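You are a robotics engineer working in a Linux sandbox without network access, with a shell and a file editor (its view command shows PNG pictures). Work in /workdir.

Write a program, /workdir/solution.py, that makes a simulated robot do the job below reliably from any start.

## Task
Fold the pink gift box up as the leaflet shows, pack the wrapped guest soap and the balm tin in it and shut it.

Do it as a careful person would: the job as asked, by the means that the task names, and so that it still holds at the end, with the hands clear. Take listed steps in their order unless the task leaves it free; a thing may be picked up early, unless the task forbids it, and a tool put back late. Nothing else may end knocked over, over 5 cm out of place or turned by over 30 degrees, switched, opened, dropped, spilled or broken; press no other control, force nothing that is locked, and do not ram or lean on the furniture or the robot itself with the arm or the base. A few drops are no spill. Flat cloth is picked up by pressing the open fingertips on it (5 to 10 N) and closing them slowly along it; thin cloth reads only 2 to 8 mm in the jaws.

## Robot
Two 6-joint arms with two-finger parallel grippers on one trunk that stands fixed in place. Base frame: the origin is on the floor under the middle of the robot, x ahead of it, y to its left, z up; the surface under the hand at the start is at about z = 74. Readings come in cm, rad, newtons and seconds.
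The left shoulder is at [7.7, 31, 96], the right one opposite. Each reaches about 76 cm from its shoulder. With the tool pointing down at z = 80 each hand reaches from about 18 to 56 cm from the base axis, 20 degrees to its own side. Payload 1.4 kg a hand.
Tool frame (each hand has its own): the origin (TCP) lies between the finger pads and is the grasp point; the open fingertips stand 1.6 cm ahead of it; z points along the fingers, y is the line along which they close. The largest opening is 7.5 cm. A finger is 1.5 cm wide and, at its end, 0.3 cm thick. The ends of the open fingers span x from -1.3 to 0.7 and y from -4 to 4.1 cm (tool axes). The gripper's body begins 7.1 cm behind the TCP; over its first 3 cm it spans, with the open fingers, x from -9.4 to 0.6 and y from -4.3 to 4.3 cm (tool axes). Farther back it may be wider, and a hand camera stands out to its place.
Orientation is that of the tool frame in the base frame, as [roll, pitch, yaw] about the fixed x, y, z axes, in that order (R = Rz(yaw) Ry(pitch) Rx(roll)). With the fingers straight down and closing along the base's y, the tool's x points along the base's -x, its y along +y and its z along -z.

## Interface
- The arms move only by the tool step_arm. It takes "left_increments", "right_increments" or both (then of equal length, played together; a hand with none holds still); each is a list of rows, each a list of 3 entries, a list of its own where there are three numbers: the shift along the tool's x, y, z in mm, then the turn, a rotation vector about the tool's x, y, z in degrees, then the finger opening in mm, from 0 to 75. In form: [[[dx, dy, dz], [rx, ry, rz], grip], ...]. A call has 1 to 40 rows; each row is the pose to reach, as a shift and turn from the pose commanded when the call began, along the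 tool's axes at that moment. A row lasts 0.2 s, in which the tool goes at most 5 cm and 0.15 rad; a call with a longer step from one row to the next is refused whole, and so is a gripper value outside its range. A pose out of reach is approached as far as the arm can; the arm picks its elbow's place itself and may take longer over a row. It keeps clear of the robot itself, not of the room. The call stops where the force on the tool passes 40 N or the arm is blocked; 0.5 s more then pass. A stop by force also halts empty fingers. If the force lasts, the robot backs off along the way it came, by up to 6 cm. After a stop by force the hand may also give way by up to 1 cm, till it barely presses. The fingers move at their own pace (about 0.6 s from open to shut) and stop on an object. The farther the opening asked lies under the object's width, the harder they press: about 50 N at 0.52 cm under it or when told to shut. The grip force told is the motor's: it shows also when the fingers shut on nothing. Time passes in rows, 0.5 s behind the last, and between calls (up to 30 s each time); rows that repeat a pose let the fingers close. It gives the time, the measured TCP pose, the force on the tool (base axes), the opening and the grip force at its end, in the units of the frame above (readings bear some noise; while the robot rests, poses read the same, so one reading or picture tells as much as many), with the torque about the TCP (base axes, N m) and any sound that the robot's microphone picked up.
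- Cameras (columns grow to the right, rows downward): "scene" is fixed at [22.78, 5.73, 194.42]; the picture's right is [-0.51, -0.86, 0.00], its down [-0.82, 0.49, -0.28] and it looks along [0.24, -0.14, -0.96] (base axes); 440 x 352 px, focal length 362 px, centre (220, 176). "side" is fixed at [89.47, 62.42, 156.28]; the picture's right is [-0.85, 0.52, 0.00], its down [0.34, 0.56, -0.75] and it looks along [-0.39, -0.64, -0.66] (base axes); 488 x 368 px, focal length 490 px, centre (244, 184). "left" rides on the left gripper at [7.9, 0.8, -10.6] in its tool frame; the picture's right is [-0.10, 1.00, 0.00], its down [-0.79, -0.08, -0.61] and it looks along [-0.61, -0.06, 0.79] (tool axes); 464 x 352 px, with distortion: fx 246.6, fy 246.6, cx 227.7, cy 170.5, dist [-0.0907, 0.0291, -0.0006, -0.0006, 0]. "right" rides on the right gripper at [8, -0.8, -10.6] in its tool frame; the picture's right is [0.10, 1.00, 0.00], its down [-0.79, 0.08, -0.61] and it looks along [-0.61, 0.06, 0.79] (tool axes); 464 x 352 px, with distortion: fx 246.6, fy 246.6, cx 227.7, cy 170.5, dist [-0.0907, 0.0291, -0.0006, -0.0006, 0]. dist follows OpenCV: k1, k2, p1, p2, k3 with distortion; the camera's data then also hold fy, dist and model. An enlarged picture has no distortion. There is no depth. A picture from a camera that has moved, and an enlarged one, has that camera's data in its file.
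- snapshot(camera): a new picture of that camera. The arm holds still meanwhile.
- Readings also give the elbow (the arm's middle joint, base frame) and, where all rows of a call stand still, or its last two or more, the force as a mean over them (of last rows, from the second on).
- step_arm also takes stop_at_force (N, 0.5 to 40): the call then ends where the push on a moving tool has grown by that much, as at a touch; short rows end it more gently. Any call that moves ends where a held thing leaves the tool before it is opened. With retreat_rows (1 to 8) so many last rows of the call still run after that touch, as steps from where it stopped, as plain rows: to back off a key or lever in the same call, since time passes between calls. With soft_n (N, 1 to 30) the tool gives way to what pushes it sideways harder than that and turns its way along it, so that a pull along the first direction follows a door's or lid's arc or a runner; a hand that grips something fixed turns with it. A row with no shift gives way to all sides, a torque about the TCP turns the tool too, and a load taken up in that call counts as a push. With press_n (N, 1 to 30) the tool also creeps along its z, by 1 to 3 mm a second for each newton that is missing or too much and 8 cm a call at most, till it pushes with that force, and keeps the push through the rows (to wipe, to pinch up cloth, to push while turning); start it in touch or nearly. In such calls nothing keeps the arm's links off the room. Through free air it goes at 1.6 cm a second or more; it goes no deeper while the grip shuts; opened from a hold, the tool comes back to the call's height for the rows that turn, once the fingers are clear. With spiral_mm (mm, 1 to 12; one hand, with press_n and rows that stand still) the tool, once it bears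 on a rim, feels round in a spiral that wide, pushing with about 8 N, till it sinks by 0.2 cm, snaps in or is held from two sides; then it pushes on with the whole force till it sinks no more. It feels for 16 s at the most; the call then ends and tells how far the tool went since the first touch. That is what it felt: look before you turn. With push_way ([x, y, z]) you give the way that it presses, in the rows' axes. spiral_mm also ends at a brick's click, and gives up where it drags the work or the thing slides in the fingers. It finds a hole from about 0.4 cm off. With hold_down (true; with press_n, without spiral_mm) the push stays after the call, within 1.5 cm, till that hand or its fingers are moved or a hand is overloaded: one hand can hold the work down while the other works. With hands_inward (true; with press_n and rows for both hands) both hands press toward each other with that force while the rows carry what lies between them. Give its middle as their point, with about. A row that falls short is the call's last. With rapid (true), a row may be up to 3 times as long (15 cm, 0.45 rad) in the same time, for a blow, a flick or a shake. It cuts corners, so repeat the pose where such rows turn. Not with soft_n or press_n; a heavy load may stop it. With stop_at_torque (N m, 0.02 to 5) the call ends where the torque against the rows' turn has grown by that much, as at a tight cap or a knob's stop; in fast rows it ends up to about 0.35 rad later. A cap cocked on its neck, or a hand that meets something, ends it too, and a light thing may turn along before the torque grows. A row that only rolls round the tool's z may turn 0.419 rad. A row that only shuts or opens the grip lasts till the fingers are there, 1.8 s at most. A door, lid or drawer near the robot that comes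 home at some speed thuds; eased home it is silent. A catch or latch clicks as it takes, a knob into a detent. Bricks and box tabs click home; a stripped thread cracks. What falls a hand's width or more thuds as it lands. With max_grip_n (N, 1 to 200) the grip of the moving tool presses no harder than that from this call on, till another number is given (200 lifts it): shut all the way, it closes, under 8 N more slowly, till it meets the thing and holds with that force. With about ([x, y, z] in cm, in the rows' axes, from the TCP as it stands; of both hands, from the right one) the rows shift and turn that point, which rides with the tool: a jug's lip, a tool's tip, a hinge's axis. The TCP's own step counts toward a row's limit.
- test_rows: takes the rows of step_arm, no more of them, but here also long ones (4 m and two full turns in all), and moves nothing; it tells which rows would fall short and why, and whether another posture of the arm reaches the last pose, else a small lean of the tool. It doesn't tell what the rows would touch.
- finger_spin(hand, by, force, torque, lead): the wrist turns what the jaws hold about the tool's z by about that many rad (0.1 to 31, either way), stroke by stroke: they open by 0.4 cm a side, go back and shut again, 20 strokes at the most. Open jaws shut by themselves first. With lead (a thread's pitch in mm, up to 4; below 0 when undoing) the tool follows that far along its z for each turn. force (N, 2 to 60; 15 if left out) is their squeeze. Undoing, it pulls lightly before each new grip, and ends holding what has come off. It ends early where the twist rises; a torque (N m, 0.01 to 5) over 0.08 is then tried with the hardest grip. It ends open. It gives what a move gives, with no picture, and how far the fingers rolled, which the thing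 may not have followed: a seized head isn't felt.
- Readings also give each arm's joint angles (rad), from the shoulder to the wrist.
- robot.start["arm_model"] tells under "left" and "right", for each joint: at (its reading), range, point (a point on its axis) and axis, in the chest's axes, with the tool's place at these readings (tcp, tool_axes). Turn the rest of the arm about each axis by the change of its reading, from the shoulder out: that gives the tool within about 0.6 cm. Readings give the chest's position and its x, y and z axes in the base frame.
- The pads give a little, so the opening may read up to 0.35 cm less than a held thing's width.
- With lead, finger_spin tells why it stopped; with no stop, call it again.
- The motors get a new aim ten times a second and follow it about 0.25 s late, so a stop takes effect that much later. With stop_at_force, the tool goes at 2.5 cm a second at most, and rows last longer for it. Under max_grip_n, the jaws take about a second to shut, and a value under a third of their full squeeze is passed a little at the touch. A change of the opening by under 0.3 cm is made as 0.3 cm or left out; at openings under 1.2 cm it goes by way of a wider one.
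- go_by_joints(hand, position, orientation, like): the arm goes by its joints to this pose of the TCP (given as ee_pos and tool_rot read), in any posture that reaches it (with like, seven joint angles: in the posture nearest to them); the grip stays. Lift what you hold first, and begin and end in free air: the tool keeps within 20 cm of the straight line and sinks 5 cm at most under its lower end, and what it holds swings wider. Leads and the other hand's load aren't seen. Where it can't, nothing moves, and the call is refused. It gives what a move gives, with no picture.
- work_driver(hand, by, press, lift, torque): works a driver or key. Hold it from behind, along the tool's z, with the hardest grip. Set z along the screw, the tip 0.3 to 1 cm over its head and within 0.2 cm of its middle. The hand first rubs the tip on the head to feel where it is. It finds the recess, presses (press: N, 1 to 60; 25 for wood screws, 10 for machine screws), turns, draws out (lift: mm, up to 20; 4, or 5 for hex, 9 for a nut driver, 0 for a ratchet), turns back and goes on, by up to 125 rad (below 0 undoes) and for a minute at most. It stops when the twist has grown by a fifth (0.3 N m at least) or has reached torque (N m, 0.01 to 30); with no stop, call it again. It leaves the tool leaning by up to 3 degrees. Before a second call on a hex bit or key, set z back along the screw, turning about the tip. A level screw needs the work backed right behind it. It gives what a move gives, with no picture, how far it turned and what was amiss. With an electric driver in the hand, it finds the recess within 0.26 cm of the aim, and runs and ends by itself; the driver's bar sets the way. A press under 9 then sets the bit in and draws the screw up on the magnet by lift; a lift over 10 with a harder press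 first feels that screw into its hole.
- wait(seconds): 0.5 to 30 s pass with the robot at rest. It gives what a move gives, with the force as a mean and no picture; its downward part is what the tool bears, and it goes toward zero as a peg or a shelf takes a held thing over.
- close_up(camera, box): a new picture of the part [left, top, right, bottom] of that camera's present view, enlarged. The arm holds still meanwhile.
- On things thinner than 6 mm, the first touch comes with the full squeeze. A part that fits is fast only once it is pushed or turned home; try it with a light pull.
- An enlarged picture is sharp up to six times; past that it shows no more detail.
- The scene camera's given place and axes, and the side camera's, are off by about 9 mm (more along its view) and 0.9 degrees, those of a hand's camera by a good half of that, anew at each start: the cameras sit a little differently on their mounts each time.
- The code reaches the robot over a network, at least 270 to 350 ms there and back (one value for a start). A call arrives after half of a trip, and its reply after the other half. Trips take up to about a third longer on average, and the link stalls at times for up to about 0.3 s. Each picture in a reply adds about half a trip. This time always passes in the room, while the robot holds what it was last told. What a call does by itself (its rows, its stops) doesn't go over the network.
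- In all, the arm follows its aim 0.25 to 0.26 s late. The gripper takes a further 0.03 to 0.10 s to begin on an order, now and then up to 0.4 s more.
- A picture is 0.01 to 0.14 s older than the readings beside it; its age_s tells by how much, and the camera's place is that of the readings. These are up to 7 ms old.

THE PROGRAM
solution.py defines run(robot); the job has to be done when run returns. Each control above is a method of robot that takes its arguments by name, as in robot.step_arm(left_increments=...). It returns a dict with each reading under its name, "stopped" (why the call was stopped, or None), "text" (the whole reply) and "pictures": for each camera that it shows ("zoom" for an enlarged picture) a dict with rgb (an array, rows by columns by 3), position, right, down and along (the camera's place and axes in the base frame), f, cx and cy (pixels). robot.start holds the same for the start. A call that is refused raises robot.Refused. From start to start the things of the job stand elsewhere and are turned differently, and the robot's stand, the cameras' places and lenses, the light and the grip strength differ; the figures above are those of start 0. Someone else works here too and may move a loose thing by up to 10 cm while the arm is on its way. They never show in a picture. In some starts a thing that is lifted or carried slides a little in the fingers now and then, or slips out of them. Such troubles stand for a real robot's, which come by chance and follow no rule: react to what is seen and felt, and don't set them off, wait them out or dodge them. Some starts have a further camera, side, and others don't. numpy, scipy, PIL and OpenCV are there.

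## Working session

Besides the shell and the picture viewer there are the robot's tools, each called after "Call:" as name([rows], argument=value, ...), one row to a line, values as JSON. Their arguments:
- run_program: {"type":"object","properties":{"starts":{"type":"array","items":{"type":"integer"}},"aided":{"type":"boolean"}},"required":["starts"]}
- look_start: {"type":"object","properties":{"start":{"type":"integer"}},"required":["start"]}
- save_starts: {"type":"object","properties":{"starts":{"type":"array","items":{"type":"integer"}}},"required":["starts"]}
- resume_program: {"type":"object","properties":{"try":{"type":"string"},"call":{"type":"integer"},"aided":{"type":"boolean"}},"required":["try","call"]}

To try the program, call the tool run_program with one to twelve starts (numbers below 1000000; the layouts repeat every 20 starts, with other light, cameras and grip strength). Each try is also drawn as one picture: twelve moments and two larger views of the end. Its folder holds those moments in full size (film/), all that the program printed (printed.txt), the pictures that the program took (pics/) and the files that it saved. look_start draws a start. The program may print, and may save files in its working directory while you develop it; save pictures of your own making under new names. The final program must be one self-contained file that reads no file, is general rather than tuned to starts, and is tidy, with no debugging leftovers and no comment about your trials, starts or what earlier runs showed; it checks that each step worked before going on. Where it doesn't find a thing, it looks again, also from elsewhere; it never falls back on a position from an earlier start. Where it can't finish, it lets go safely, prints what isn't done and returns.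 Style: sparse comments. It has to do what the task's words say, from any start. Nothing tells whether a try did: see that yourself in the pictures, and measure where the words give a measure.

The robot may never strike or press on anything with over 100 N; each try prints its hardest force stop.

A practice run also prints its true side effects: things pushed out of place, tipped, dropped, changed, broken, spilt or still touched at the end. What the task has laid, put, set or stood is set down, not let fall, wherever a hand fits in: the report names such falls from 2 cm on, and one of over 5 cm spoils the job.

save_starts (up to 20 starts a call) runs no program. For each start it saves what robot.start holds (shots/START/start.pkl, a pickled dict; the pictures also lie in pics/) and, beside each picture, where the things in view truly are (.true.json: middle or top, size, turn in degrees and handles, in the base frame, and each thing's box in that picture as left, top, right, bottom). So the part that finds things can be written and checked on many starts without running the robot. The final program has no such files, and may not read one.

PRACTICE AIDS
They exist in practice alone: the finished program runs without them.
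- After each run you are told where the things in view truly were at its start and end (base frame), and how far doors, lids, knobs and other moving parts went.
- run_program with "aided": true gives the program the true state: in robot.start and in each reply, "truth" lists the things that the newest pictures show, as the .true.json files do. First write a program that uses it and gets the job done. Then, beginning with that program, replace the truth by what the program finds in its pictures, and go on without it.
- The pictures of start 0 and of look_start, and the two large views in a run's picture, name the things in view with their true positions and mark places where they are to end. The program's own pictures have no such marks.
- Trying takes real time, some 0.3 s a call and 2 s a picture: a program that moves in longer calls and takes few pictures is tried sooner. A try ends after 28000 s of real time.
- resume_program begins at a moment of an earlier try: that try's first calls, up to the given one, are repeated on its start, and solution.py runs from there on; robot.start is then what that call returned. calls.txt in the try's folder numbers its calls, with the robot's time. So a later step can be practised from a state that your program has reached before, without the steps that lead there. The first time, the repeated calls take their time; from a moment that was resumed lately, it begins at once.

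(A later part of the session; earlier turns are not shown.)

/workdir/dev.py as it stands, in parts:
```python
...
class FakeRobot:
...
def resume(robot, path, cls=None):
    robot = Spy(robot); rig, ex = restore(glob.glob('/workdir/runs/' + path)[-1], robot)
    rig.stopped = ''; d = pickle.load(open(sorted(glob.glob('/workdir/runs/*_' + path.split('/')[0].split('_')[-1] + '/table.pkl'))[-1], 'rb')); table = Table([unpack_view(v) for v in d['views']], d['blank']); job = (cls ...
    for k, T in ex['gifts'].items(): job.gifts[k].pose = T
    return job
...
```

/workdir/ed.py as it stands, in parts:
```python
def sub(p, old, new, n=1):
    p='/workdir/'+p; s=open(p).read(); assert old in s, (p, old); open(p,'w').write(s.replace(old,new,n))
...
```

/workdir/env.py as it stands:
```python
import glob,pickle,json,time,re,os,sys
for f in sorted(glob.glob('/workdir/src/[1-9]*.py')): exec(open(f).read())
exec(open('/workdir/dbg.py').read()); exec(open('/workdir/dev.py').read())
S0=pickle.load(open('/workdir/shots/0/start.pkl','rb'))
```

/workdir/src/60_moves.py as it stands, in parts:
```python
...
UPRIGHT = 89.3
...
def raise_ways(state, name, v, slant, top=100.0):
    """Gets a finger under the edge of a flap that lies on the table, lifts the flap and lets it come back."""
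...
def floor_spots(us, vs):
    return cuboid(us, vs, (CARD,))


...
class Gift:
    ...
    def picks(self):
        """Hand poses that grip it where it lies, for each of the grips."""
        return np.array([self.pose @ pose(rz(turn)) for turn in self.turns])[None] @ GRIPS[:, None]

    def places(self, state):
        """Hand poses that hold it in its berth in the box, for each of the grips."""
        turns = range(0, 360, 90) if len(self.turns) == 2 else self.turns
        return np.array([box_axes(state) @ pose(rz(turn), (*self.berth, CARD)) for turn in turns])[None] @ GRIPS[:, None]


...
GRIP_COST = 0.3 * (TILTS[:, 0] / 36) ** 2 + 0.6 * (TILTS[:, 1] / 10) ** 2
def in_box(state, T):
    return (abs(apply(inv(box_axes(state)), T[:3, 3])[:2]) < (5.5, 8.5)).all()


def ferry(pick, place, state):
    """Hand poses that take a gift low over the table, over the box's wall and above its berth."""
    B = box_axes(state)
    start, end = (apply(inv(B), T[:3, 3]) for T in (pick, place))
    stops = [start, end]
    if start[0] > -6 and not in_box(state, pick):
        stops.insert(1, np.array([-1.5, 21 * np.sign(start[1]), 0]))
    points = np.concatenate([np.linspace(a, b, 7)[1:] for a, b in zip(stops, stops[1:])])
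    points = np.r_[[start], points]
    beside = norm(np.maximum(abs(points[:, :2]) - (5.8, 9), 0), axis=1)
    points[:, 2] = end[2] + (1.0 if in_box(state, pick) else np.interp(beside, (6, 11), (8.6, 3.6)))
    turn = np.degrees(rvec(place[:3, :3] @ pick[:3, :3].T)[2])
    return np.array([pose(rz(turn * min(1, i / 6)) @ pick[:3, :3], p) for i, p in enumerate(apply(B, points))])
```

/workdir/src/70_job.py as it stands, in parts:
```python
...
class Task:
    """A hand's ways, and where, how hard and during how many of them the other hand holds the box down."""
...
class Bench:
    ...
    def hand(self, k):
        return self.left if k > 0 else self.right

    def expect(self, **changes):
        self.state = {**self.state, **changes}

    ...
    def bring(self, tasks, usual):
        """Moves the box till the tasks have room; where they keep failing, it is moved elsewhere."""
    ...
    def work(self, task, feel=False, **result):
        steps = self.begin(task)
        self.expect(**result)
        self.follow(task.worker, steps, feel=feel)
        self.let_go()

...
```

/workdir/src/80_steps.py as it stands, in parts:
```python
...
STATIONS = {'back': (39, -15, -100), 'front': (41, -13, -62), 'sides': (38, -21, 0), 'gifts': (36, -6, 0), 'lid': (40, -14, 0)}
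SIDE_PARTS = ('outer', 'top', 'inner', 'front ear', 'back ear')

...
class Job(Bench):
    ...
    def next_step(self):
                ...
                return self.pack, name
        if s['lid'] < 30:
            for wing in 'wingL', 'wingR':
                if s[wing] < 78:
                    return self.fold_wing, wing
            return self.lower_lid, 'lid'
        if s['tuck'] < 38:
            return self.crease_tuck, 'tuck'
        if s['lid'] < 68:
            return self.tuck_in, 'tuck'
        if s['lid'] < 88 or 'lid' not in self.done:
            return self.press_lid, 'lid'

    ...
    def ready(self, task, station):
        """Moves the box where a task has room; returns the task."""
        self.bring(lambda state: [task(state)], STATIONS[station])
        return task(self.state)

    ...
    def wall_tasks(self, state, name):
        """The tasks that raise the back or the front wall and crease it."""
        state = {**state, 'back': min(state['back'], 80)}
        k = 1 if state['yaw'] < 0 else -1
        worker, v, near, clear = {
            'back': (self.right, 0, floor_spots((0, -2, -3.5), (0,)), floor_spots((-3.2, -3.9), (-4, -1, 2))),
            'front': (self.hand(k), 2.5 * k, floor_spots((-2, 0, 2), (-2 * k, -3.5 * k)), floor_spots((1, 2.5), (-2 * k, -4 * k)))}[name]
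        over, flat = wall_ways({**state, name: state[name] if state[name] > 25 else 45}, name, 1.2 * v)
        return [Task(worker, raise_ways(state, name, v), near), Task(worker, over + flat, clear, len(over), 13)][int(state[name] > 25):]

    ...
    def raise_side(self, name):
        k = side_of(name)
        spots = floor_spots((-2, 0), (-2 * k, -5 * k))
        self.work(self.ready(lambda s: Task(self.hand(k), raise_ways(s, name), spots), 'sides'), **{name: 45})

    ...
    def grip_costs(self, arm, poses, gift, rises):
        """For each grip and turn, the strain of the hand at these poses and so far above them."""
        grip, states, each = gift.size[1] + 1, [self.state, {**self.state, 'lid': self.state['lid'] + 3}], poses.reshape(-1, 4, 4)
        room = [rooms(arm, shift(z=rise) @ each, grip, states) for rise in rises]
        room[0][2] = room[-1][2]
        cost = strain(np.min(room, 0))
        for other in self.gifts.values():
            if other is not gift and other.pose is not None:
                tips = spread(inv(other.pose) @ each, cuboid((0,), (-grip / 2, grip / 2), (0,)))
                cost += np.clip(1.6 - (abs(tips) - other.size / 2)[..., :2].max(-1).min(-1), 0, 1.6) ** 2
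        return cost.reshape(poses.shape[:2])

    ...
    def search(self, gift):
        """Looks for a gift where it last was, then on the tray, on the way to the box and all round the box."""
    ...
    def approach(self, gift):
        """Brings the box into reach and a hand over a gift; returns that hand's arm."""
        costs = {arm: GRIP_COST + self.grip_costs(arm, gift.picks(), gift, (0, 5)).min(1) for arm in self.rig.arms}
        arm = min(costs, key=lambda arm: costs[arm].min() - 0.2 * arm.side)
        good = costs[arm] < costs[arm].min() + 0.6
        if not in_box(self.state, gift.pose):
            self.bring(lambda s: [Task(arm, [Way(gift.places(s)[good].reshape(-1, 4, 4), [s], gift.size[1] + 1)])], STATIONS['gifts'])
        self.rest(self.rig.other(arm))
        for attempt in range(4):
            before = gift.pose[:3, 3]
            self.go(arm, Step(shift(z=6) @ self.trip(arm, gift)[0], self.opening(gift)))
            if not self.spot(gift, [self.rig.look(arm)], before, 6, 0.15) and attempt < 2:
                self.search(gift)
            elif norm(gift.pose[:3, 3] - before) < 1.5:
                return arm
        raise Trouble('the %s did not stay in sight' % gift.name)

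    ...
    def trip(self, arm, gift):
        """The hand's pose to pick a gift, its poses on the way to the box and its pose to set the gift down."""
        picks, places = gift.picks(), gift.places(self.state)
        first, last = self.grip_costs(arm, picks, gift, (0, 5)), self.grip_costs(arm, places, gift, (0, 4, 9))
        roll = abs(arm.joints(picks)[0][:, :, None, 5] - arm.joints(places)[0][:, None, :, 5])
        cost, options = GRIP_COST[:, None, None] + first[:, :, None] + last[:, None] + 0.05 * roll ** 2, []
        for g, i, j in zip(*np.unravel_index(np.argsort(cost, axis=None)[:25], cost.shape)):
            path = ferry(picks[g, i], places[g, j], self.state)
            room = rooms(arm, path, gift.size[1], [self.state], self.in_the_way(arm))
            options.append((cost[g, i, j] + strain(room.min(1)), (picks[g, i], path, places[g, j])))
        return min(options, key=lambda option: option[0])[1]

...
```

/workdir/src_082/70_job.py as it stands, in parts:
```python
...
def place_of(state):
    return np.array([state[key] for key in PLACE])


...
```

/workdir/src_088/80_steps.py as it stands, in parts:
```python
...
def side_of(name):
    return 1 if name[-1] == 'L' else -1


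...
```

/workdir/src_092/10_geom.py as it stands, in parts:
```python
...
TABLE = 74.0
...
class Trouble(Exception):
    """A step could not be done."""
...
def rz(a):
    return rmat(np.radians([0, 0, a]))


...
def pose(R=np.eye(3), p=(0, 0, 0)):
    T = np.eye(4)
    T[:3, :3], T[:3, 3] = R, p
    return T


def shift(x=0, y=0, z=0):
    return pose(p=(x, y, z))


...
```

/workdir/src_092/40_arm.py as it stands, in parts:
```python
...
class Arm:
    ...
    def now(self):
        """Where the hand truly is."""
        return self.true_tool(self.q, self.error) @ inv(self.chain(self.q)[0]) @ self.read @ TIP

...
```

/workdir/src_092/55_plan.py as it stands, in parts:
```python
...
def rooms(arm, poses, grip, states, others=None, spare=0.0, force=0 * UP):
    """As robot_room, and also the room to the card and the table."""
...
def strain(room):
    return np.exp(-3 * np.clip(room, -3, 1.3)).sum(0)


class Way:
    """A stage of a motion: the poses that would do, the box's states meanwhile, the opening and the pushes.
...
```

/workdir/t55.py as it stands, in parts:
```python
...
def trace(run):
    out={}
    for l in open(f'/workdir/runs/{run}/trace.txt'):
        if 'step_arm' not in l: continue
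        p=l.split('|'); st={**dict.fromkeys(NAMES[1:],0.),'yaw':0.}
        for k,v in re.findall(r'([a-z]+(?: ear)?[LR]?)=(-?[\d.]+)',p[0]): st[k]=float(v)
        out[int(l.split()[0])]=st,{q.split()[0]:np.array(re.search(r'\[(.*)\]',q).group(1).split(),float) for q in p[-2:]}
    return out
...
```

```bash
cd /workdir && cat src/70_job.py src/90_run.py
```

```text
# ---------------------------------------------------------------- handling the box


def paced(poses, grips, paces):
    """Steps along a row of poses, at a pace for each leg."""
    time = np.cumsum([0] + [row_count(A, B, pace, 7) + 1e-6 for A, B, pace in zip(poses, poses[1:], paces)])
    marks = np.interp(np.linspace(0, time[-1], int(time[-1]) + 2)[1:], time, np.arange(len(time))) - 1e-9
    return [Step(blend(poses[int(m)], poses[int(m) + 1], m % 1), grips[int(m) + 1]) for m in marks]


class Task:
    """A hand's ways, and where, how hard and during how many of them the other hand holds the box down."""

    def __init__(self, worker, ways, spots=None, held=None, force=17.0):
        self.worker, self.ways, self.spots, self.held, self.force = worker, ways, spots, held, force


class Bench:
    """Knows the state of the box, moves it about and works on it with both hands."""

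    def __init__(self, rig, blank, table):
        self.rig, self.table, self.holds, self.failures = rig, table, {}, 0
        self.state = self.seen = {**dict.fromkeys(NAMES[1:], 0.0), **blank}
        self.left, self.right = rig.arms
        self.left.table = self.right.table = table

    def hand(self, k):
        return self.left if k > 0 else self.right

    def expect(self, **changes):
        self.state = {**self.state, **changes}

    def at(self, place):
        return {**self.state, **dict(zip(PLACE, place))}

    def in_the_way(self, arm):
        other = self.rig.other(arm)
        return swept(other, [other.step])

    def go(self, arm, goal):
        """Takes a hand through the air to a step."""
        for margin in 0.5, 1.5, 2.5:
            grip, others = min(arm.step.grip, goal.grip), self.in_the_way(arm) + (0, 0, 0, margin)
            leave, across, arrive = route(arm, arm.step, goal, grip, self.state, others)
            grips = [arm.step.grip] * len(leave) + [grip] * (len(across) - 1) + [goal.grip] * 2
            rows = paced(leave + across + arrive[:1], grips, [1.2] * (len(leave) - 1) + [3.2] * (len(across) + 1))
            if self.rig.play({arm: rows + rows[-1:] * 2}, free=True) and self.settle(arm, arrive[1:], goal):
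                return
        raise Trouble('the %s arm could not get where it was sent' % arm.name)

    def has_route(self, arm, goal, other_step):
        try:
            return bool(route(arm, arm.step, goal, 0, self.state, swept(self.rig.other(arm), [other_step]) + (0, 0, 0, 0.5)))
        except Trouble:
            return False

    def settle(self, arm, poses, goal):
        for _ in range(3):
            if not poses and norm((arm.now() - goal.pose)[:3, 3]) < 0.3:
                break
            if not self.rig.move({arm: [Step(T, goal.grip) for T in poses or [goal.pose]]}, pace=1.2, free=True):
                return False
            poses = []
        return True

    def rest(self, *arms):
        for arm in arms:
            goal = self.rig.rest_pose(arm)
            if norm(goal.pose - arm.step.pose) > 1:
                self.go(arm, goal)

    def go_first(self, arm, goal):
        """Takes a hand to a step, where need be after the other hand has made way."""
        if robot_room(arm, goal.pose[None], goal.grip, self.in_the_way(arm))[2] < 0.6:
            self.rest(self.rig.other(arm))
        self.go(arm, goal)

    def overhead(self, margin):
        points = np.concatenate(panel_corners(self.state) + panel_corners(self.seen))
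        centre = (points.min(0) + points.max(0)) / 2
        return self.rig.look_down(centre, margin + 1.8 * norm(points - centre, axis=1).max())

    def track(self, views, free):
        """The state that the views show, and the share of the card that it does not explain."""
        tracker = Tracker(views, self.seen, self.state, free, self.table)
        state = tracker.run()
        return state, tracker.misfit(state)

    def loose(self):
        """The panels that may have moved since they were last seen."""
        return NAMES[1:]

    def observe(self):
        """Looks at the box from above and from both sides."""
        for margin, most in (25, 0.07), (70, 0.07), (40, 0.1), (70, 0.2):
            free = [name for name in self.loose() if abs(self.state[name] - self.seen[name]) > 8]
            glimpse, misfit = self.track([self.overhead(margin)], free)
            if misfit < most or margin > 25:
                place = {key: glimpse[key] for key in PLACE}
                self.state, self.seen = {**self.state, **place}, {**self.seen, **place}
            points = np.concatenate(panel_corners(self.state) + panel_corners(self.seen))
            watching = []
            for arm in 2 * sorted(self.rig.arms, key=lambda arm: -arm.step.pose[2, 3]):
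                if arm not in watching:
                    try:
                        self.watch(arm, points, -60 * arm.side)
                        watching.append(arm)
                    except Trouble:
                        self.back_off()
            state, misfit = self.track([self.overhead(10), *map(self.rig.look, watching)], self.loose())
            if misfit < most and (abs(place_of(state) - place_of(self.state)) < (6, 6, 25)).all():
                self.state = self.seen = state
                return
        raise Trouble('the box was not seen clearly')

    def watch(self, arm, points, heading, slope=42):
        self.go(arm, watch_step(arm, points, self.state, self.in_the_way(arm), self.rig.scene_pose[:3, 3], heading, slope))

    def has_moved(self, least=0.6):
        """Whether the box is seen from above to have left its place, which is then brought up to date."""
        state, _ = self.track([self.overhead(20)], ['lid'] if self.state['back'] > 50 else [])
        if (abs(place_of(state) - place_of(self.state)) < least * np.array([1, 1, 4])).all():
            return False
        self.state = self.seen = state
        return True

    def confirm(self):
        if self.has_moved():
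            raise Trouble('the box has moved')

    def footing(self, places):
        """The room that the box leaves at each place to other things, to the robot and to the table's edge."""
        points = rim_points(self.at((0, 0, 0)))[::5] - TABLE * UP
        axes = np.array([box_axes(self.at(place)) for place in places])
        points, floor = spread(axes, points), spread(axes, OUTLINES[0])
        return np.min([self.table.gap(points, 1.0).min(1) / 3, (points[..., 0].min(1) - 9) / 3,
                       block_gap(points, BEAM).min(1) / 2, (1 - self.table.outside(0, floor).max(1)) / 3], 0)

    def passage(self, ways):
        """The strain of these rows of places, also where the turn lags behind."""
        turn = ways[..., 2] - self.state['yaw']
        late = ways - np.clip(turn, -16, 16)[..., None] * UP
        room = self.footing(np.concatenate([ways, late], 1).reshape(-1, 3)).reshape(len(ways), -1)
        return strain(room.T - min(0, room[:, 0].max(), room[:, ways.shape[1] - 1].max()))

    def between(self, place):
        """States on a way to a place that bows away from other things."""
        now = place_of(self.state)
        t = np.linspace(0, 1, 5 + int(abs(place[2] - now[2]) / 15))[:, None]
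        bows = cuboid((0, -3, 3, -6), (0, -3, 3, -6, -9), (0,))
        ways = now + t * (place - now) + np.sin(np.pi * t) * bows[:, None]
        return [self.at(p) for p in ways[np.argmin(self.passage(ways) + 0.02 * np.sum(bows ** 2, 1))]]

    def drag(self, place):
        """Slides the blank toward a place with a fingertip of each hand."""
        now = place_of(self.state)
        legs = np.ceil(abs(place[2] - now[2]) / 52)
        if legs > 1:
            stops = cuboid(range(28, 46, 2), range(-30, -5, 3), (now[2] + (place[2] - now[2]) / legs,))
            ways = np.concatenate([np.linspace(now, stops, 7, axis=1), np.linspace(stops, place, 5, axis=1)[:, 1:]], 1)
            place = stops[np.argmin(self.passage(ways) + 0.02 * np.sum((stops[:, :2] - (38, -21)) ** 2, 1))]
        states = self.between(place + (0, 0, np.clip(place[2] - now[2], -9, 9)))
        spots = np.array([(0, 19), (0, -19), (0, 12), (0, -12), (0, 0), (-9, 11), (-9, -11), (-9, 0),
                          (9, 11), (9, -11), (9, 0), (18, 4), (18, -4), (26, 0)])
        spots = spots[spots[:, 0] <= (0 if self.state['back'] > 5 else 30)]
        spots = spots[spots[:, 0] >= (0 if self.state['front'] > 5 else -30)]
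        tracks = np.array([apply(box_axes(state), np.c_[spots, np.zeros(len(spots))]) for state in states])
        overhang = np.maximum(0, 2 + self.table.outside(0, tracks).max(0))
        awkward = [np.maximum(0, norm(tracks - arm.shoulder, axis=-1).max(0) - 60) + np.maximum(0, 27 - tracks[..., 0].min(0))
                   + 3 * overhang for arm in self.rig.arms]
        apart = tracks[:, :, None] - tracks[:, None]
        score = (2 * np.minimum(norm(apart[0], axis=-1), 26) + np.minimum(apart[..., 1].min(0), 16)
                 - 3 * (awkward[0][:, None] + awkward[1]))
        score += np.random.default_rng(self.failures).normal(0, 2 * self.failures, score.shape)
        best = (-np.inf, None)
        for rank, pair in enumerate(np.argsort(-score, axis=None)[:24]):
            paths, others, least = {}, None, np.inf
            for arm, i in zip(self.rig.arms, np.unravel_index(pair, score.shape)):
                paths[arm], room = choose(arm, drag_ways(states, spots[i]), others)
                others, least = swept(arm, paths[arm][::2]), min(least, room.min())
            if least > best[0]:
                least -= not self.has_route(self.right, paths[self.right][0], paths[self.left][0])
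            best = max(best, (least, paths), key=lambda option: option[0])
            if best[0] > 0.75 - 0.02 * rank:
                break
        self.go_first(self.left, best[1][self.left][0])
        self.go(self.right, best[1][self.right][0])
        self.confirm()
        self.state = self.at(place)
        self.must(best[1], pace=1.0)

    def carry(self, place):
        """Slides the box toward a place by its front wall, as far as one grip will do."""
        states = self.between(place)
        states[1:] = [{**state, 'front': 90} for state in states[1:]]
        poses = np.array([np.concatenate([wall_grips(state, v) for v in (-4, 0, 4)]) for state in states])
        options = []
        for arm in self.rig.arms:
            room = np.array([rooms(arm, p, 2.5, [state]) for p, state in zip(poses, states)])
            room = np.minimum.accumulate(np.minimum(room, rooms(arm, off_wall(states[0]) @ poses[0], 2.5, states[:1])))
            worth = np.arange(len(states))[:, None] / len(states) - 3 * strain(room.transpose(1, 0, 2))
            n, i = np.unravel_index(np.argmax(worth[1:]), worth[1:].shape)
            options.append((worth[n + 1, i], arm, poses[:n + 2, i]))
        _, arm, poses = max(options, key=lambda option: option[0])
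        self.rest(self.rig.other(arm))
        self.go(arm, Step(off_wall(self.state) @ poses[0], 2.5))
        self.confirm()
        self.must({arm: [Step(poses[0], 2.5)]}, pace=1.0)
        self.must({arm: [Step(poses[0], 0)]}, hold=4)
        self.state = states[len(poses) - 1]
        self.must({arm: [Step(T) for T in poses]}, pace=1.2, turn=4, hold=2)
        self.must({arm: [*[Step(poses[-1], 2.5)] * 4, Step(off_wall(self.state) @ poses[-1])]})

    def plan(self, task):
        """The worker's steps, the holder's step and the room that they leave."""
        steps, room = choose(task.worker, task.ways)
        if task.spots is None:
            return steps, None, room
        states = sorted((way.states[0] for way in task.ways[:task.held]), key=lambda state: sum(state.values()))
        states = list({tuple(round(state[name] / 25) for name in NAMES[1:]): state for state in states}.values())
        holder, pinch = self.rig.other(task.worker), np.ndim(task.spots) == 1
        way, options = (pinch_way if pinch else hold_way)(states, task.spots, task.force), []
        for turn in range(5):
            if turn == 3:
                (hold,), _ = choose(holder, [way])
            if turn:
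                steps, room = choose(task.worker, task.ways, swept(holder, [hold]), task.held)
            others = swept(task.worker, steps[:task.held])
            (hold,), hold_room = choose(holder, [way if pinch or turn % 3 == 0 else varied(way, hold.pose)], others)
            options.append((steps, hold, np.r_[room, hold_room]))
            if hold_room.min() > (0.8 if turn < 2 else 0.3):
                break
        return min(options, key=lambda option: strain(option[2].min(0)))

    def ease(self, tasks, place):
        """The least room that the tasks have with the box at a place."""
        return min((self.plan(task)[2] + (0, 0, 0.25, 0.5)).min() for task in tasks(self.at(place)))

    def station(self, tasks, usual, shunned):
        """A place near the usual one, and not near the shunned ones, at which the tasks have room; and that room."""
        def nearness(place):
            return np.exp(-np.sum(((places - place) / (3, 4, 14)) ** 2, 1))

        offsets = cuboid(range(-8, 9, 2), range(-12, 13, 3), range(-36, 37, 12))
        places = usual + offsets
        cost = 0.12 * np.sum((offsets / (4, 6, 14)) ** 2, 1) + strain(self.footing(places)[None]) + 9 * sum(map(nearness, shunned))
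        keep = np.argsort(cost)[:220]
        places, cost = places[keep], cost[keep]
        moves = np.array([box_axes(self.at(place)) for place in places]) @ inv(box_axes(self.at(places[0])))
        for task in tasks(self.at(places[0])):
            steps = self.plan(task)[0][::3]
            room = robot_room(task.worker, (moves[:, None] @ [step.pose for step in steps]).reshape(-1, 4, 4), 4.0, None)
            cost += 0.3 * strain(room.reshape(3, len(places), -1).min(2))
        best = (-np.inf, None)
        for attempt in range(20):
            place = places[np.argmin(cost)]
            room = min(self.ease(tasks, place), self.footing([place])[0])
            best = max(best, (room - 0.02 * norm((place - usual) / (4, 6, 14)), place), key=lambda option: option[0])
            if room > 0.6 or attempt > 5 and best[0] > 0.28:
                break
            cost += nearness(place) * (1 + 100 * (places == place).all(1))
        return best

    def bring(self, tasks, usual):
        """Moves the box till the tasks have room; where they keep failing, it is moved elsewhere."""
        goal, close, shunned = None, 0, [place_of(self.state)] * (self.failures in (3, 5))
        for moves in range(9):
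            now = place_of(self.state)
            room = self.ease(tasks, now) if abs(now[2] - usual[2]) < 42 and (moves or not shunned) else -9
            if room > 0.5 and (abs(now - usual) < (9, 13, 12)).all():
                return
            if goal is not None:
                close += sum((abs(now - goal) < near).all() for near in ((2.5, 2.5, 8), (0.8, 1, 3)))
            if goal is None or close > 1 and room < min(0.1, best - 0.3):
                shunned += [goal] * (goal is not None)
                (best, goal), close = self.station(tasks, np.array(usual, float), shunned), 0
            turn = abs(now[2] - goal[2])
            if room > best - 0.15 and turn < 20 or room > 0.5 and turn < 9 or close > 1:
                return
            (self.carry if self.state['front'] > 50 else self.drag)(goal)
            self.observe()
        raise Trouble('the box could not be moved into reach')

    def must(self, paths, **options):
        """Moves the hands; card that slips out from between the fingers is no reason to stop."""
        for _ in range(3):
            if self.rig.move(paths, **options):
                return
            if 'left the tool' not in self.rig.stopped or 'max_grip_n' in options:
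                break
            paths = {arm: path[-1:] for arm, path in paths.items()}
        raise Trouble('a move was cut short')

    def begin(self, task):
        """Plans a task, brings both hands to it and holds the box down; returns the worker's steps."""
        holder = self.rig.other(task.worker)
        steps, hold, _ = self.plan(task)
        if np.ndim(task.spots) == 2:
            path = [Step(shift(z=2.5) @ hold.pose, 0), Step(hold.pose), hold]
            self.leave = [Step(hold.pose), Step(shift(*1.5 * (UP - hold.pose[:3, 2])) @ hold.pose)]
        else:
            T = on_panel(self.state, 'front', 0, 0) @ inv(on_panel({**self.state, 'front': UPRIGHT}, 'front', 0, 0)) @ hold.pose
            hold.grip = 0
            path = [Step(off_wall(self.state) @ T, 2.5), Step(T), *[Step(T, 0)] * 4, Step(hold.pose), hold]
            self.leave = [Step(hold.pose), *[Step(hold.pose, 2)] * 3, Step(shift(z=3.6) @ hold.pose)]
        self.go_first(holder, path[0])
        self.confirm()
        self.holds = {holder: hold}
        self.must({holder: path[1:]}, pace=0.8)
        if np.ndim(task.spots) == 1:
            self.expect(front=UPRIGHT)
        before = box_axes(self.state)
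        if self.has_moved(0.3):
            steps = [step.placed(box_axes(self.state) @ inv(before)) for step in steps]
            if norm((box_axes(self.state) - before) * (15, 15, 0, 1)) > 4:
                raise Trouble('the box has moved')
        self.go(task.worker, steps[0])
        return steps[1:]

    def follow(self, worker, steps, pace=0.8, feel=False):
        """Plays the worker's steps, and takes them back if it is held up; with feel, its push grows where it lags."""
        scale, trail = 1.0, [Step(worker.now(), worker.step.grip)]
        for step in steps:
            step = Step(step.pose, step.grip, scale * step.force, scale * step.torque)
            level = step.force * (1, 1, 0)
            brace = -level * max(0, 1 - 4 / (norm(level) + 1e-6))
            paths = {holder: [hold.push(brace, hold.pose[:3, 3])] for holder, hold in self.holds.items()}
            try:
                self.must({worker: [step], **paths}, pace=pace, hold=0)
                lag = (step.pose - worker.now())[:3, 3]
                if norm(lag) > 4.5 or worker.width > step.grip + 1.5:
                    raise Trouble('the %s hand was held up' % worker.name)
            except Trouble:
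                self.state = {**self.seen, **{key: self.state[key] for key in PLACE}}
                self.rig.move({worker: [Step(worker.now(), worker.width + 0.2)] + trail[::-1]}, pace=pace)
                raise
            trail.append(Step(worker.now(), max(step.grip, worker.width)))
            if feel and norm(step.force) > 1:
                way = step.force / norm(step.force)
                lead = (worker.told(step.pose, step.force, step.torque) - worker.told(step.pose, 0 * UP, 0 * UP))[:3, 3]
                scale = np.clip(scale + 0.5 * (lag @ way) / max(lead @ way, 1.5), 0.6, 1.4)

    def let_go(self):
        for holder in self.holds:
            self.must({holder: self.leave})
        self.holds = {}

    def work(self, task, feel=False, **result):
        steps = self.begin(task)
        self.expect(**result)
        self.follow(task.worker, steps, feel=feel)
        self.let_go()

    def back_off(self):
        """Takes both hands clear after a motion was cut short."""
        for holder in self.holds:
            self.rig.move({holder: self.leave})
        self.holds = {}
        for arm in self.rig.arms:
            grip = min(arm.width + 1.2, 7.5) if arm.width > arm.step.grip + 0.15 else arm.step.grip
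            self.rig.play({arm: [Step(arm.now(), grip)] * 4})
            path = way_out(arm, arm.now(), grip, self.state, self.in_the_way(arm))
            self.rig.move({arm: [Step(T) for T in path]}, pace=1.0, hold=2, free=True)


def survey(rig):
    """Calibrates the robot and maps the table; returns the blank's place and the map."""
    first = rig.look_down()
    for _ in range(4):
        rig.rest()
        blank = Calibration(rig).run()
        if blank:
            first.T = rig.scene_pose
            return blank, Table([first, rig.look_down()], blank)
        first = rig.look_down()
    raise Trouble('the flat box was not found')


def run(robot):
    rig, job = Rig(robot), None
    try:
        job = Job(rig, *survey(rig))
        job.run()
        print('The box is folded, packed and shut.')
    except (Trouble, robot.Refused) as trouble:
        print('Not done: %s.' % trouble, 'Still to do: %s.' % (job.remaining() if job else 'everything'))
    if job:
        job.withdraw()
```

```bash
cd /workdir && python - <<'EOF'
from ed import *
sub('src/60_moves.py', "def ferry(pick, place, state):", '''def crowding(state, T):
    """The states that a hand at T keeps clear of: the lid may lean, and the box may stand nearer to a hand outside it."""
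    toward = T[:2, 3] - place_of(state)[:2]
    x, y = place_of(state)[:2] + 2 * toward / (norm(toward) + 0.1) * (not in_box(state, T))
    return [state, {**state, 'x': x, 'y': y, 'lid': state['lid'] + 3}]


def ferry(pick, place, state):''')
p='src/80_steps.py'
sub(p, "SIDE_PARTS = (", "SLANTS = (4.0, 2.5, 5.5)\nSIDE_PARTS = (")
sub(p, "raise_ways(state, name, v), near)", "raise_ways(state, name, v, SLANTS[self.failures % 3]), near)")
sub(p, """        k = side_of(name)
        spots = floor_spots((-2, 0), (-2 * k, -5 * k))
        self.work(self.ready(lambda s: Task(self.hand(k), raise_ways(s, name), spots), 'sides'), **{name: 45})""",
"""        k, slant = side_of(name), SLANTS[self.failures % 3]
        spots = floor_spots((-2, 0), (-2 * k, -5 * k))
        self.work(self.ready(lambda s: Task(self.hand(k), raise_ways(s, name, 0, slant), spots), 'sides'), **{name: 45})""")
sub(p, "        if s['lid'] < 68:\n", "        if s['lid'] < 68 and s['tuck'] < 88:\n")
sub(p, """        grip, states, each = gift.size[1] + 1, [self.state, {**self.state, 'lid': self.state['lid'] + 3}], poses.reshape(-1, 4, 4)
        room = [rooms(arm, shift(z=rise) @ each, grip, states) for rise in rises]
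        room[0][2] = room[-1][2]
        cost = strain(np.min(room, 0))
""", """        grip, each = gift.size[1] + 1, poses.reshape(-1, 4, 4)
        room = np.array([rooms(arm, shift(z=rise) @ each, grip, crowding(self.state, each[0])) for rise in rises])
        room[:, 2] = room[-1, 2]
        cost = strain(room.min(0))
""")
sub(p, "gift.picks(), gift, (0, 5)).min(1)", "gift.picks(), gift, (0, 3, 6)).min(1)")
sub(p, "self.grip_costs(arm, picks, gift, (0, 5))", "self.grip_costs(arm, picks, gift, (0, 3, 6))")
sub(p, """        if not in_box(self.state, gift.pose):
            self.bring(lambda s: [Task(arm, [Way(gift.places(s)[good].reshape(-1, 4, 4), [s], gift.size[1] + 1)])], STATIONS['gifts'])
""", """
        def tasks(state):
            ends = gift.places(state)[good], shift(z=3.5) @ gift.picks()[good]
            return [Task(arm, [Way(poses.reshape(-1, 4, 4), crowding(state, poses[0, 0]), gift.size[1] + 1)]) for poses in ends]

        if not in_box(self.state, gift.pose):
            self.bring(tasks, STATIONS['gifts'])
""")
sub('src/70_job.py', """            self.expect(front=UPRIGHT)
""", """            self.expect(front=UPRIGHT)
        elif hold.pose[2, 3] > TABLE + 3 and norm((holder.now() - hold.pose)[:3, 3]) > 1.8:
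            raise Trouble('the finger slid off the wall')
""")
EOF
cat src/55_plan.py; cat t75.py
```

```text
# ---------------------------------------------------------------- choosing hand poses
# Each kind of room is scored so that 1 is ample and 0 is none.

UP = np.array([0, 0, 1.0])
TURNS = np.array([rz(azimuth) @ ry(-tilt) @ rz(spin - azimuth) @ DOWN
                  for tilt, n in ((0, 1), (12, 6), (24, 12), (36, 16), (48, 20), (60, 24), (72, 24))
                  for azimuth in np.arange(n) * 360 / n for spin in range(0, 360, 18)])


def any_turn(point):
    poses = np.tile(shift(*point), (len(TURNS), 1, 1))
    poses[:, :3, :3] = TURNS
    return poses


def card_gap(points, state):
    columns = np.ascontiguousarray(points.reshape(-1, 3).T, np.float32)
    square = np.full(columns.shape[1], np.inf, np.float32)
    for T, (normals, limits) in zip(inv(panel_frames(state)), BOUNDS):
        planes = np.float32(np.r_[T[2:3], normals @ T[:2] - limits[:, None] * T[3]])
        beyond = planes[:, :3] @ columns + planes[:, 3:]
        square = np.minimum(square, beyond[0] ** 2 + beyond[1:].max(0).clip(0) ** 2)
    return np.sqrt(square).reshape(points.shape[:-1]) - CARD / 2


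def block_gap(points, block):
    middle, half = block.mean(0), np.ptp(block, axis=0) / 2
    return np.sqrt(sum((abs(points[..., i] - middle[i]) - half[i]).clip(0) ** 2 for i in range(3)))


def robot_room(arm, poses, grip, others):
    """The room that each pose leaves to the joints' limits, to the robot's trunk and to other things."""
    centres, radii = arm.balls(poses, grip)
    mirrored = np.concatenate([centres[:, :-4, :1], abs(centres[:, :-4, 1:2]), centres[:, :-4, 2:]], -1)
    trunk = np.min([block_gap(mirrored, block) for block in (TRUNK, SHOULDER, MAST)], 0) - radii[:-4]
    things = np.full(len(poses), 2.0)
    if others is not None:
        sizes = np.ceil(others[:, 3] / 0.5) * 0.5
        distance = np.min([cKDTree(others[sizes == size, :3]).query(centres, distance_upper_bound=size + 10)[0] - size
                           for size in np.unique(sizes)], 0)
        things = np.minimum(((distance - radii).min(1) - 0.5) / 2.5, 2)
    things = np.minimum(things, (arm.table.gap(centres) - radii).min(1) / 2)
    return np.array([arm.joints(poses)[1] / 0.25, (trunk.min(1) - 0.5) / 3, things])


def rooms(arm, poses, grip, states, others=None, spare=0.0, force=0 * UP):
    """As robot_room, and also the room to the card and the table."""
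    room = robot_room(arm, arm.told(poses, force, 0 * UP), grip, others)
    if norm(force) > 1:
        room = np.minimum(room, robot_room(arm, poses, grip, others))
        room[0] = np.minimum(room[0], (0.36 - arm.give(arm.joints(poses)[0], force, 0 * UP)[1]) / 0.1)
    centres, radii = arm.balls(poses, grip)
    hand = hand_balls(grip)
    behind = np.r_[-hand[:, 2], [20] * (len(radii) - len(hand))]
    gap = np.min([centres[..., 2] - TABLE] + [card_gap(centres, state) for state in states], 0) - radii
    card = (gap + 0.3 * (spare == 0)) / (np.clip(0.15 * behind, 0.2, 1.5) + spare)
    return np.r_[room, [card[:, (behind > 1.2) | (spare > 0)].min(1)]]


def strain(room):
    return np.exp(-3 * np.clip(room, -3, 1.3)).sum(0)


class Way:
    """A stage of a motion: the poses that would do, the box's states meanwhile, the opening and the pushes.

    The hand may turn so far from the stage before; with no turn it keeps its place in the list of poses."""

    def __init__(self, poses, states, grip=0.0, pushes=(), turn=28.0, extra=0.0):
        self.poses, self.states, self.grip, self.pushes, self.turn = np.array(poses), states, grip, pushes, turn
        self.force = sum((force for force, _ in pushes), 0 * UP)
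        self.extra = extra + 0.01 * norm(np.cross(self.poses[:, :3, 2], self.force), axis=1)

    def step(self, T):
        step = Step(T, self.grip)
        for force, point in self.pushes:
            step = step.push(force, T[:3, 3] if point is None else point)
        return step


def choose(arm, ways, others=None, count=None):
    """The steps through the ways that leave the most room, and those rooms; the others stay for so many ways."""
    stages = []
    for way in ways:
        room = arm.joints(way.poses)[1]
        keep = (room > 0.03) | (len(room) < 100) | (room == room.max())
        poses, spare = way.poses[keep], 0.6 * (not stages and len(ways) > 1)
        others = None if len(stages) == count else others
        room = rooms(arm, poses, way.grip, way.states, others, spare, way.force)
        total, link = strain(room) + way.extra[keep], None
        if stages:
            before, _, so_far, _ = stages[-1]
            trace = before[:, :3, :3].reshape(-1, 9) @ poses[:, :3, :3].reshape(-1, 9).T
            angle = np.degrees(np.arccos(np.clip((trace - 1) / 2, -1, 1)))
            sums = so_far[:, None] + 0.003 * angle + 0.1 * np.maximum(angle - way.turn, 0) ** 2
            if not way.turn:
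                sums = so_far[:, None] + 1e6 * (1 - np.eye(len(poses)))
            total, link = total + sums.min(0), sums.argmin(0)
        stages.append((poses, room, total, link))
    i, steps, report = np.argmin(total), [], []
    for way, (poses, room, _, link) in zip(ways[::-1], stages[::-1]):
        steps.insert(0, way.step(poses[i]))
        report.insert(0, room[:, i])
        i = None if link is None else link[i]
    return steps, np.array(report)


def varied(way, T):
    """The way with a pose turned a little about the fingertips in many ways."""
    poses = np.tile(T, (250, 1, 1))
    poses[1:, :3, :3] = rmat(np.random.default_rng(0).normal(0, 0.11, (249, 3))) @ T[:3, :3]
    return Way(poses, way.states, way.grip, way.pushes)


def swept(arm, steps):
    """The balls of an arm at all these steps, thinned out, with more room round its links."""
    balls = []
    for step in steps:
        centres, radii = arm.balls(np.array([step.pose, arm.told(step.pose, step.force, step.torque)]), step.grip)
        radii[-11:] += 1.5
        balls += [np.c_[c, radii] for c in centres]
    balls = np.concatenate(balls)
    return balls[np.unique(np.round(balls / (1.5, 1.5, 1.5, 0.7)), axis=0, return_index=True)[1]]


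def crossings(paths, grip, state):
    """Whether the fingers pass through the card anywhere along each of these rows of poses."""
    balls = hand_balls(grip)
    points, crossed = spread(paths, balls[balls[:, 2] > -6, :3]), np.zeros(len(paths), bool)
    for T, (normals, limits) in zip(panel_frames(state), BOUNDS):
        local = (points - T[:3, 3]) @ T[:3, :3]
        a, b = local[:, :-1], local[:, 1:]
        at = np.nonzero(a[..., 2] * b[..., 2] < 0)
        met = a[at] + (b[at] - a[at]) * (a[at][:, 2] / (a[at][:, 2] - b[at][:, 2]))[:, None]
        crossed[at[0][(met[:, :2] @ normals.T - limits).max(1) < 0.4]] = True
    return crossed


def way_out(arm, T, grip, state, others):
    """Poses that lead from T into open air on a few straight lines, with the most room."""
    best = [(0.0, [T])]
    for length in 2, 3, 5:
        if rooms(arm, best[0][1][-1][None], grip, [state], others, 4.0)[2:].min() > 0.9:
            break
        paths = []
        for _, (*_, end) in best:
            moves = np.r_[BALL[BALL[:, 2] >= 0], [-end[:3, 2]], 0.6 * BALL[BALL[:, 2] >= 0] - end[:3, 2]]
            moves *= length / norm(moves, axis=1)[:, None]
            shares = np.linspace(0, 1, 4)
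            for turn in np.r_[[0 * UP], 0.05 * length * np.array([np.cross(UP, end[:3, 2])])]:
                paths += [[pose(R @ end[:3, :3], end[:3, 3] + t * move) for t, R in zip(shares, rmat(np.outer(shares, turn)))]
                          for move in moves]
        paths = np.array(paths)
        room = rooms(arm, paths[:, 1:].reshape(-1, 4, 4), grip, [state], others, length / 3)
        cost = (strain(room) + 3 * (room[0] < 0.15) + 30 * np.clip(0.2 - room[3], 0, 0.5)).reshape(-1, 3) @ (1, 1, 2)
        cost += 20 * crossings(paths, grip, state) - 0.01 * (paths[:, -1, :3, 3] - T[:3, 3]) @ (UP - T[:3, 2])
        cost += np.repeat([cost for cost, _ in best], len(paths) // len(best))
        best = [(cost[i], best[i * len(best) // len(paths)][1] + [paths[i, -1]]) for i in np.argsort(cost)[:5]]
    return best[0][1]


def route(arm, start, goal, grip, state, others):
    """Poses that lead through the air from one step to another."""
    leave, arrive = (way_out(arm, step.pose, step.grip, state, others) for step in (start, goal))
    qa, qb = arm.joints(leave[-1])[0], arm.joints(arrive[-1])[0]
    t = np.linspace(0, 1, 17)[1:-1, None]
    random, bends, best = np.random.default_rng(0), np.zeros((1, 2, 6)), None
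    for scatter in (0.5, 0.4, 0.25, 0.15, 0.1):
        qs = qa + t * (qb - qa) + bends[:, :1] * np.sin(np.pi * t) + bends[:, 1:] * np.sin(2 * np.pi * t)
        poses = arm.chain(np.clip(qs, arm.range[:, 0] + 0.15, arm.range[:, 1] - 0.15).reshape(-1, 6))[0] @ TIP
        room = rooms(arm, poses, grip, [state], others, 1.5)
        room, poses = room.reshape(4, len(bends), -1), poses.reshape(len(bends), -1, 4, 4)
        room[0] *= 3
        room[3, crossings(poses, grip, state), 0] = -0.5
        i = np.argmin(strain(room).sum(1) + 0.2 * (bends ** 2).sum((1, 2)))
        best, least = poses[i], room[1:, i].min()
        if least > 0.75:
            break
        bends = bends[i] + scatter * random.normal(size=(40, 2, 6)) * (np.arange(40) > 0)[:, None, None] * [[1], [0.4]]
    if least < 0.2:
        raise Trouble('no free way was found for the %s arm' % arm.name)
    return leave, list(best), arrive[::-1]


def watch_step(arm, points, state, others, scene_eye, heading, slope=42):
    """A step from which the hand's camera sees the points, and that leaves the scene camera's view of them free."""
    centre = (points.min(0) + points.max(0)) / 2
    ideal = 15 + 1.25 * norm(points - centre, axis=1).max()
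    eye = inv(TIP) @ arm.mount
    sight = eye[:3, :3] @ (0, -sin(14), cos(14))
    miss = np.degrees(np.arccos(np.clip(TURNS @ sight @ (rz(heading) @ ry(slope))[:, 0], -1, 1)))
    near, distances = np.argsort(miss)[:500], ideal * np.array([0.8, 1, 1.2])
    poses = np.concatenate([any_turn(centre)[near] @ shift(*-(eye[:3, 3] + d * sight)) for d in distances])
    cost = np.tile((miss[near] / 35) ** 2, 3) + np.repeat([0.2, 0, 0.15], len(near))
    keep = np.argsort(cost + 10 * np.maximum(0, 0.2 - arm.joints(poses)[1]))[:300]
    poses, cost = poses[keep], cost[keep]
    centres, radii = arm.balls(poses, 7.5)
    rays = points[::1 + len(points) // 24] - scene_eye
    rays /= norm(rays, axis=1)[:, None]
    aside = np.sum((centres - scene_eye) ** 2, -1)[..., None] - ((centres - scene_eye) @ rays.T) ** 2
    hidden = (aside < (radii[:, None] + 1.5) ** 2).any(1).mean(1)
    return Step(poses[np.argmin(cost + 3 * hidden + 4 * strain(rooms(arm, poses, 7.5, [state], others, 4.0)))], 7.5)


import env
from env import *
os.chdir('/tmp/mock')
class Stop(Exception): pass
for r in sys.argv[1:]:
    txt=open(f'/workdir/runs/{r}/log.txt').read()
    for name in 'tin','soap':
        j=txt.index('# pack '+name); n=int(re.findall(r'\[n(\d+) t',txt[:j])[-1]); job=resume(FakeRobot(S0),r+'/ck_%04d.pkl'%n)
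        l=[l for l in open(f'/workdir/runs/{r}/trace.txt') if int(l.split()[0])>=n+3][0]; m=re.search(name+r' \[([^\]]*)\] (\S+)',l); p=np.array(m[1].split(),float)
        g=job.gifts[name]; g.pose=job.rig.robot.T['gauge']['T']@pose(rz(float(m[2])),(*p[:2],74.4)); t=time.time()
        def carry(place): print('carry',place,end=' '); job.state=job.at(place)
        job.carry=carry; job.observe=lambda:None; job.rest=lambda a:None; job.go=lambda a,s:None; job.spot=lambda *a:True; job.rig.look=lambda a:None
        print(r,name,place_of(job.state).round(),g.pose[:2,3].round(),end=' '); arm=job.approach(g); pick,path,place=job.trip(arm,g)
        print(arm.name,[rooms(arm,(shift(z=z)@pick)[None],7.2,[job.state])[3,0].round(1).item() for z in (0,3,6)],'tilt %.0f'%np.degrees(np.arccos(-pick[2,2])),rooms(arm,place[None],6,[job.state])[:,0].round(1),'t%.0f'%(time.time()-t))
```

```bash
cd /workdir && export OMP_NUM_THREADS=1 OPENBLAS_NUM_THREADS=1 && sed -n '/^def bearing/,/^def hold_way/p' src/60_moves.py && ./mk.sh full && mkdir -p /tmp/mock && (timeout 550 python mock.py 092_start34/ck_0049.pkl 10 > /tmp/mock_out.txt 2>&1 &) ; timeout 500 python t75.py 092_start33 092_start22 092_start38 092_start34 091_start8
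```

```text
def bearing(state, spot):
    """The way to press on a spot: on top of a wall it leans inward, lest the box tip."""
    return box_axes(state)[:3, :3] @ (0, -0.0028 * spot[1] * spot[2], -1)


def hold_way(states, spots, force):
092_start33 tin [ 40. -21.  -4.] [45.  4.] carry [ 36. -12.   0.] left [1.1, 1.1, 1.6] tilt 12 [0.1 3.  2.  0.1] t2
092_start33 soap [ 35. -14.  -3.] [36.  8.] left [3.5, 3.7, 4.3] tilt 24 [2.2 1.4 2.  0.6] t1
092_start22 tin [ 37. -14.   6.] [32. 25.] left [4.1, 6.1, 8.1] tilt 30 [2.  2.4 2.  0.2] t1
092_start22 soap [ 37. -14.   6.] [40. 21.] left [5.9, 7.9, 9.1] tilt 19 [2.5 2.7 2.  0.2] t0
092_start38 tin [ 37. -15.  -2.] [23. 15.] left [4.1, 6.1, 8.1] tilt 30 [1.8 2.3 2.  0.2] t1
092_start38 soap [ 37. -16.  -2.] [32. 16.] left [5.9, 7.9, 9.0] tilt 19 [2.  2.7 2.  0.2] t0
092_start34 tin [ 36. -16.  -1.] [36. 34.] left [4.1, 6.1, 8.1] tilt 30 [1.3 1.4 2.  0.7] t1
092_start34 soap [ 36. -16.  -1.] [39. 25.] left [5.9, 7.9, 9.9] tilt 19 [1.9 2.7 2.  0.2] t0
091_start8 tin [ 38. -21.   1.] [44. 27.] carry [36. -6.  0.] left [4.1, 6.1, 7.6] tilt 30 [4.7 1.4 2.  0.7] t1
091_start8 soap [36. -7.  0.] [36. 32.] left [4.9, 6.9, 8.9] tilt 24 [4.3 1.4 2.  0.6] t0
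```

```bash
cd /workdir && export OMP_NUM_THREADS=1 OPENBLAS_NUM_THREADS=1 && cat > t76.py <<'EOF'
import env
from env import *
os.chdir('/tmp/mock')
for r in sys.argv[1:]:
    txt=open(f'/workdir/runs/{r}/log.txt').read()
    for name in 'tin','soap':
        j=txt.index('# pack '+name); n=int(re.findall(r'\[n(\d+) t',txt[:j])[-1]); job=resume(FakeRobot(S0),r+'/ck_%04d.pkl'%n)
        l=[l for l in open(f'/workdir/runs/{r}/trace.txt') if int(l.split()[0])>=n+3][0]; m=re.search(name+r' \[([^\]]*)\] (\S+)',l); p=np.array(m[1].split(),float)
        g=job.gifts[name]; g.pose=job.rig.robot.T['gauge']['T']@pose(rz(float(m[2])),(*p[:2],74.4)); t=time.time()
        print(r,name,place_of(job.state).round(),g.pose[:2,3].round(),end=' ')
        for arm in job.rig.arms:
            a=GRIP_COST+job.grip_costs(arm,g.picks(),g,(0,3,6)).min(1); b=job.grip_costs(arm,g.places(job.state),g,(0,4,9)).min(1)
            print(arm.name,'pick %.2f both %.2f'%(a.min(),(a+b).min()),end='; ')
        print()
EOF
timeout 500 python t76.py 092_start33 092_start22 092_start38 092_start34 092_start29 091_start8; ls runs | tail -30 | tr '\n' ' '
```

```text
092_start33 tin [ 40. -21.  -4.] [45.  4.] left pick 0.08 both 3.74; right pick 0.16 both 0.62; 
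092_start33 soap [ 35. -14.  -3.] [36.  8.] left pick 0.16 both 0.36; right pick 0.09 both 0.37; 
092_start22 tin [ 37. -14.   6.] [32. 25.] left pick 0.08 both 0.65; right pick 0.41 both 1.18; 
092_start22 soap [ 37. -14.   6.] [40. 21.] left pick 0.08 both 0.45; right pick 157.00 both 157.51; 
092_start38 tin [ 37. -15.  -2.] [23. 15.] left pick 0.20 both 0.78; right pick 0.22 both 0.83; 
092_start38 soap [ 37. -16.  -2.] [32. 16.] left pick 0.08 both 0.83; right pick 0.42 both 0.70; 
092_start34 tin [ 36. -16.  -1.] [36. 34.] left pick 0.08 both 0.74; right pick 20.05 both 28.78; 
092_start34 soap [ 36. -16.  -1.] [39. 25.] left pick 0.08 both 0.45; right pick 4.11 both 6.35; 
092_start29 tin [ 37. -15.  -2.] [34. 27.] left pick 0.08 both 0.67; right pick 1.36 both 1.77; 
092_start29 soap [ 36. -16.  -2.] [29. 19.] left pick 0.08 both 0.41; right pick 0.21 both 0.38; 
091_start8 tin [ 38. -21.   1.] [44. 27.] left pick 0.08 both 2.02; right pick 12.82 both 24.63; 
091_start8 soap [36. -7.  0.] [36. 32.] left pick 0.08 both 0.35; right pick 8103.14 both 8103.42; 
086_start12 086_start17 086_start4 086_start5 087_start12 087_start13 087_start2 087_start6 087_start7 087_start9 088_start0 088_start1 088_start13 088_start2 088_start3 088_start9 089_start0 090_start0 091_start10 091_start11 091_start14 091_start15 091_start16 091_start8 092_start22 092_start29 092_start33 092_start34 092_start38 092_start39 
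```

```bash
cd /workdir && export OMP_NUM_THREADS=1 OPENBLAS_NUM_THREADS=1 && python - <<'EOF'
from ed import *
p='src/80_steps.py'
sub(p, """        arm = min(costs, key=lambda arm: costs[arm].min() - 0.2 * arm.side)
""", """        berths = {arm: self.grip_costs(arm, gift.places(self.state), gift, (0, 4, 9)).min(1).clip(0, 1.5) for arm in costs}
        arm = min(costs, key=lambda arm: (costs[arm] + berths[arm]).min() - 0.2 * arm.side)
""")
EOF
timeout 500 python t75.py 092_start33 092_start22 092_start38 092_start29 091_start8; sleep 120; cat ml.sh; tail -5 /tmp/mock_out.txt; ./ml.sh | tail -40
```

```text
092_start33 tin [ 40. -21.  -4.] [45.  4.] right [3.2, 5.2, 6.2] tilt 36 [2.6 2.7 2.  0.2] t2
092_start33 soap [ 35. -14.  -3.] [36.  8.] left [3.5, 3.7, 4.3] tilt 24 [2.2 1.4 2.  0.6] t1
092_start22 tin [ 37. -14.   6.] [32. 25.] left [4.1, 6.1, 8.1] tilt 30 [2.  2.4 2.  0.2] t2
092_start22 soap [ 37. -14.   6.] [40. 21.] left [5.9, 7.9, 9.1] tilt 19 [2.5 2.7 2.  0.2] t1
092_start38 tin [ 37. -15.  -2.] [23. 15.] left [4.1, 6.1, 8.1] tilt 30 [1.8 2.3 2.  0.2] t2
092_start38 soap [ 37. -16.  -2.] [32. 16.] left [5.9, 7.9, 9.0] tilt 19 [2.  2.7 2.  0.2] t1
092_start29 tin [ 37. -15.  -2.] [34. 27.] left [4.1, 6.1, 8.1] tilt 30 [1.8 2.3 2.  0.2] t2
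092_start29 soap [ 36. -16.  -2.] [29. 19.] left [4.9, 6.9, 8.9] tilt 24 [1.8 1.3 2.  0.6] t1
091_start8 tin [ 38. -21.   1.] [44. 27.] carry [36. -6.  0.] left [4.1, 6.1, 7.6] tilt 30 [4.7 1.4 2.  0.7] t2
091_start8 soap [36. -7.  0.] [36. 32.] left [4.9, 6.9, 8.9] tilt 24 [4.3 1.4 2.  0.6] t1
tr -s ' \n' ' ' < /tmp/mock/log.txt | grep -o "# [a-z_]* \(front ear\|back ear\)\?[a-zA-Z]*\|room \[[^]]*\] \[[^]]*\]\|carry \[[^]]*\]\|drag \[[^]]*\]\|!!" | tr '\n' ' ' | sed 's/# /\n/g' | cut -c1-200

pull_free blank 
raise_wall back drag [ 39. -15. -100.] drag [ 39. -15. -100.] drag [ 39. -15. -100.] room [1.1 2. 2. 2.5] [1. 3.4 1.6 1.2] 
crease_wall back room [1.2 2.3 2. 0.5] [1.3 4.2 1.7 0.9] 
raise_wall front drag [ 43. -19. -50.] room [0.6 2.4 0.5 0.9] [1. 1.6 0.5 1. ] 
crease_wall front room [1.1 2.4 1.8 1. ] [1.7 2.4 1.3 1.1] 
fold_ear front earL carry [ 38. -21. 0.] room [2.8 1.2 2. 0.7] [2.4 3.3 1.3 2.5] 
fold_ear back earL room [1.2 2.6 1.9 0.4] [0.6 0.6 2. 0.6] 
fold_ear front earR room [1.7 1.6 2. 1.1] [1.1 2.3 1.5 1.5] 
fold_ear back earR 
```

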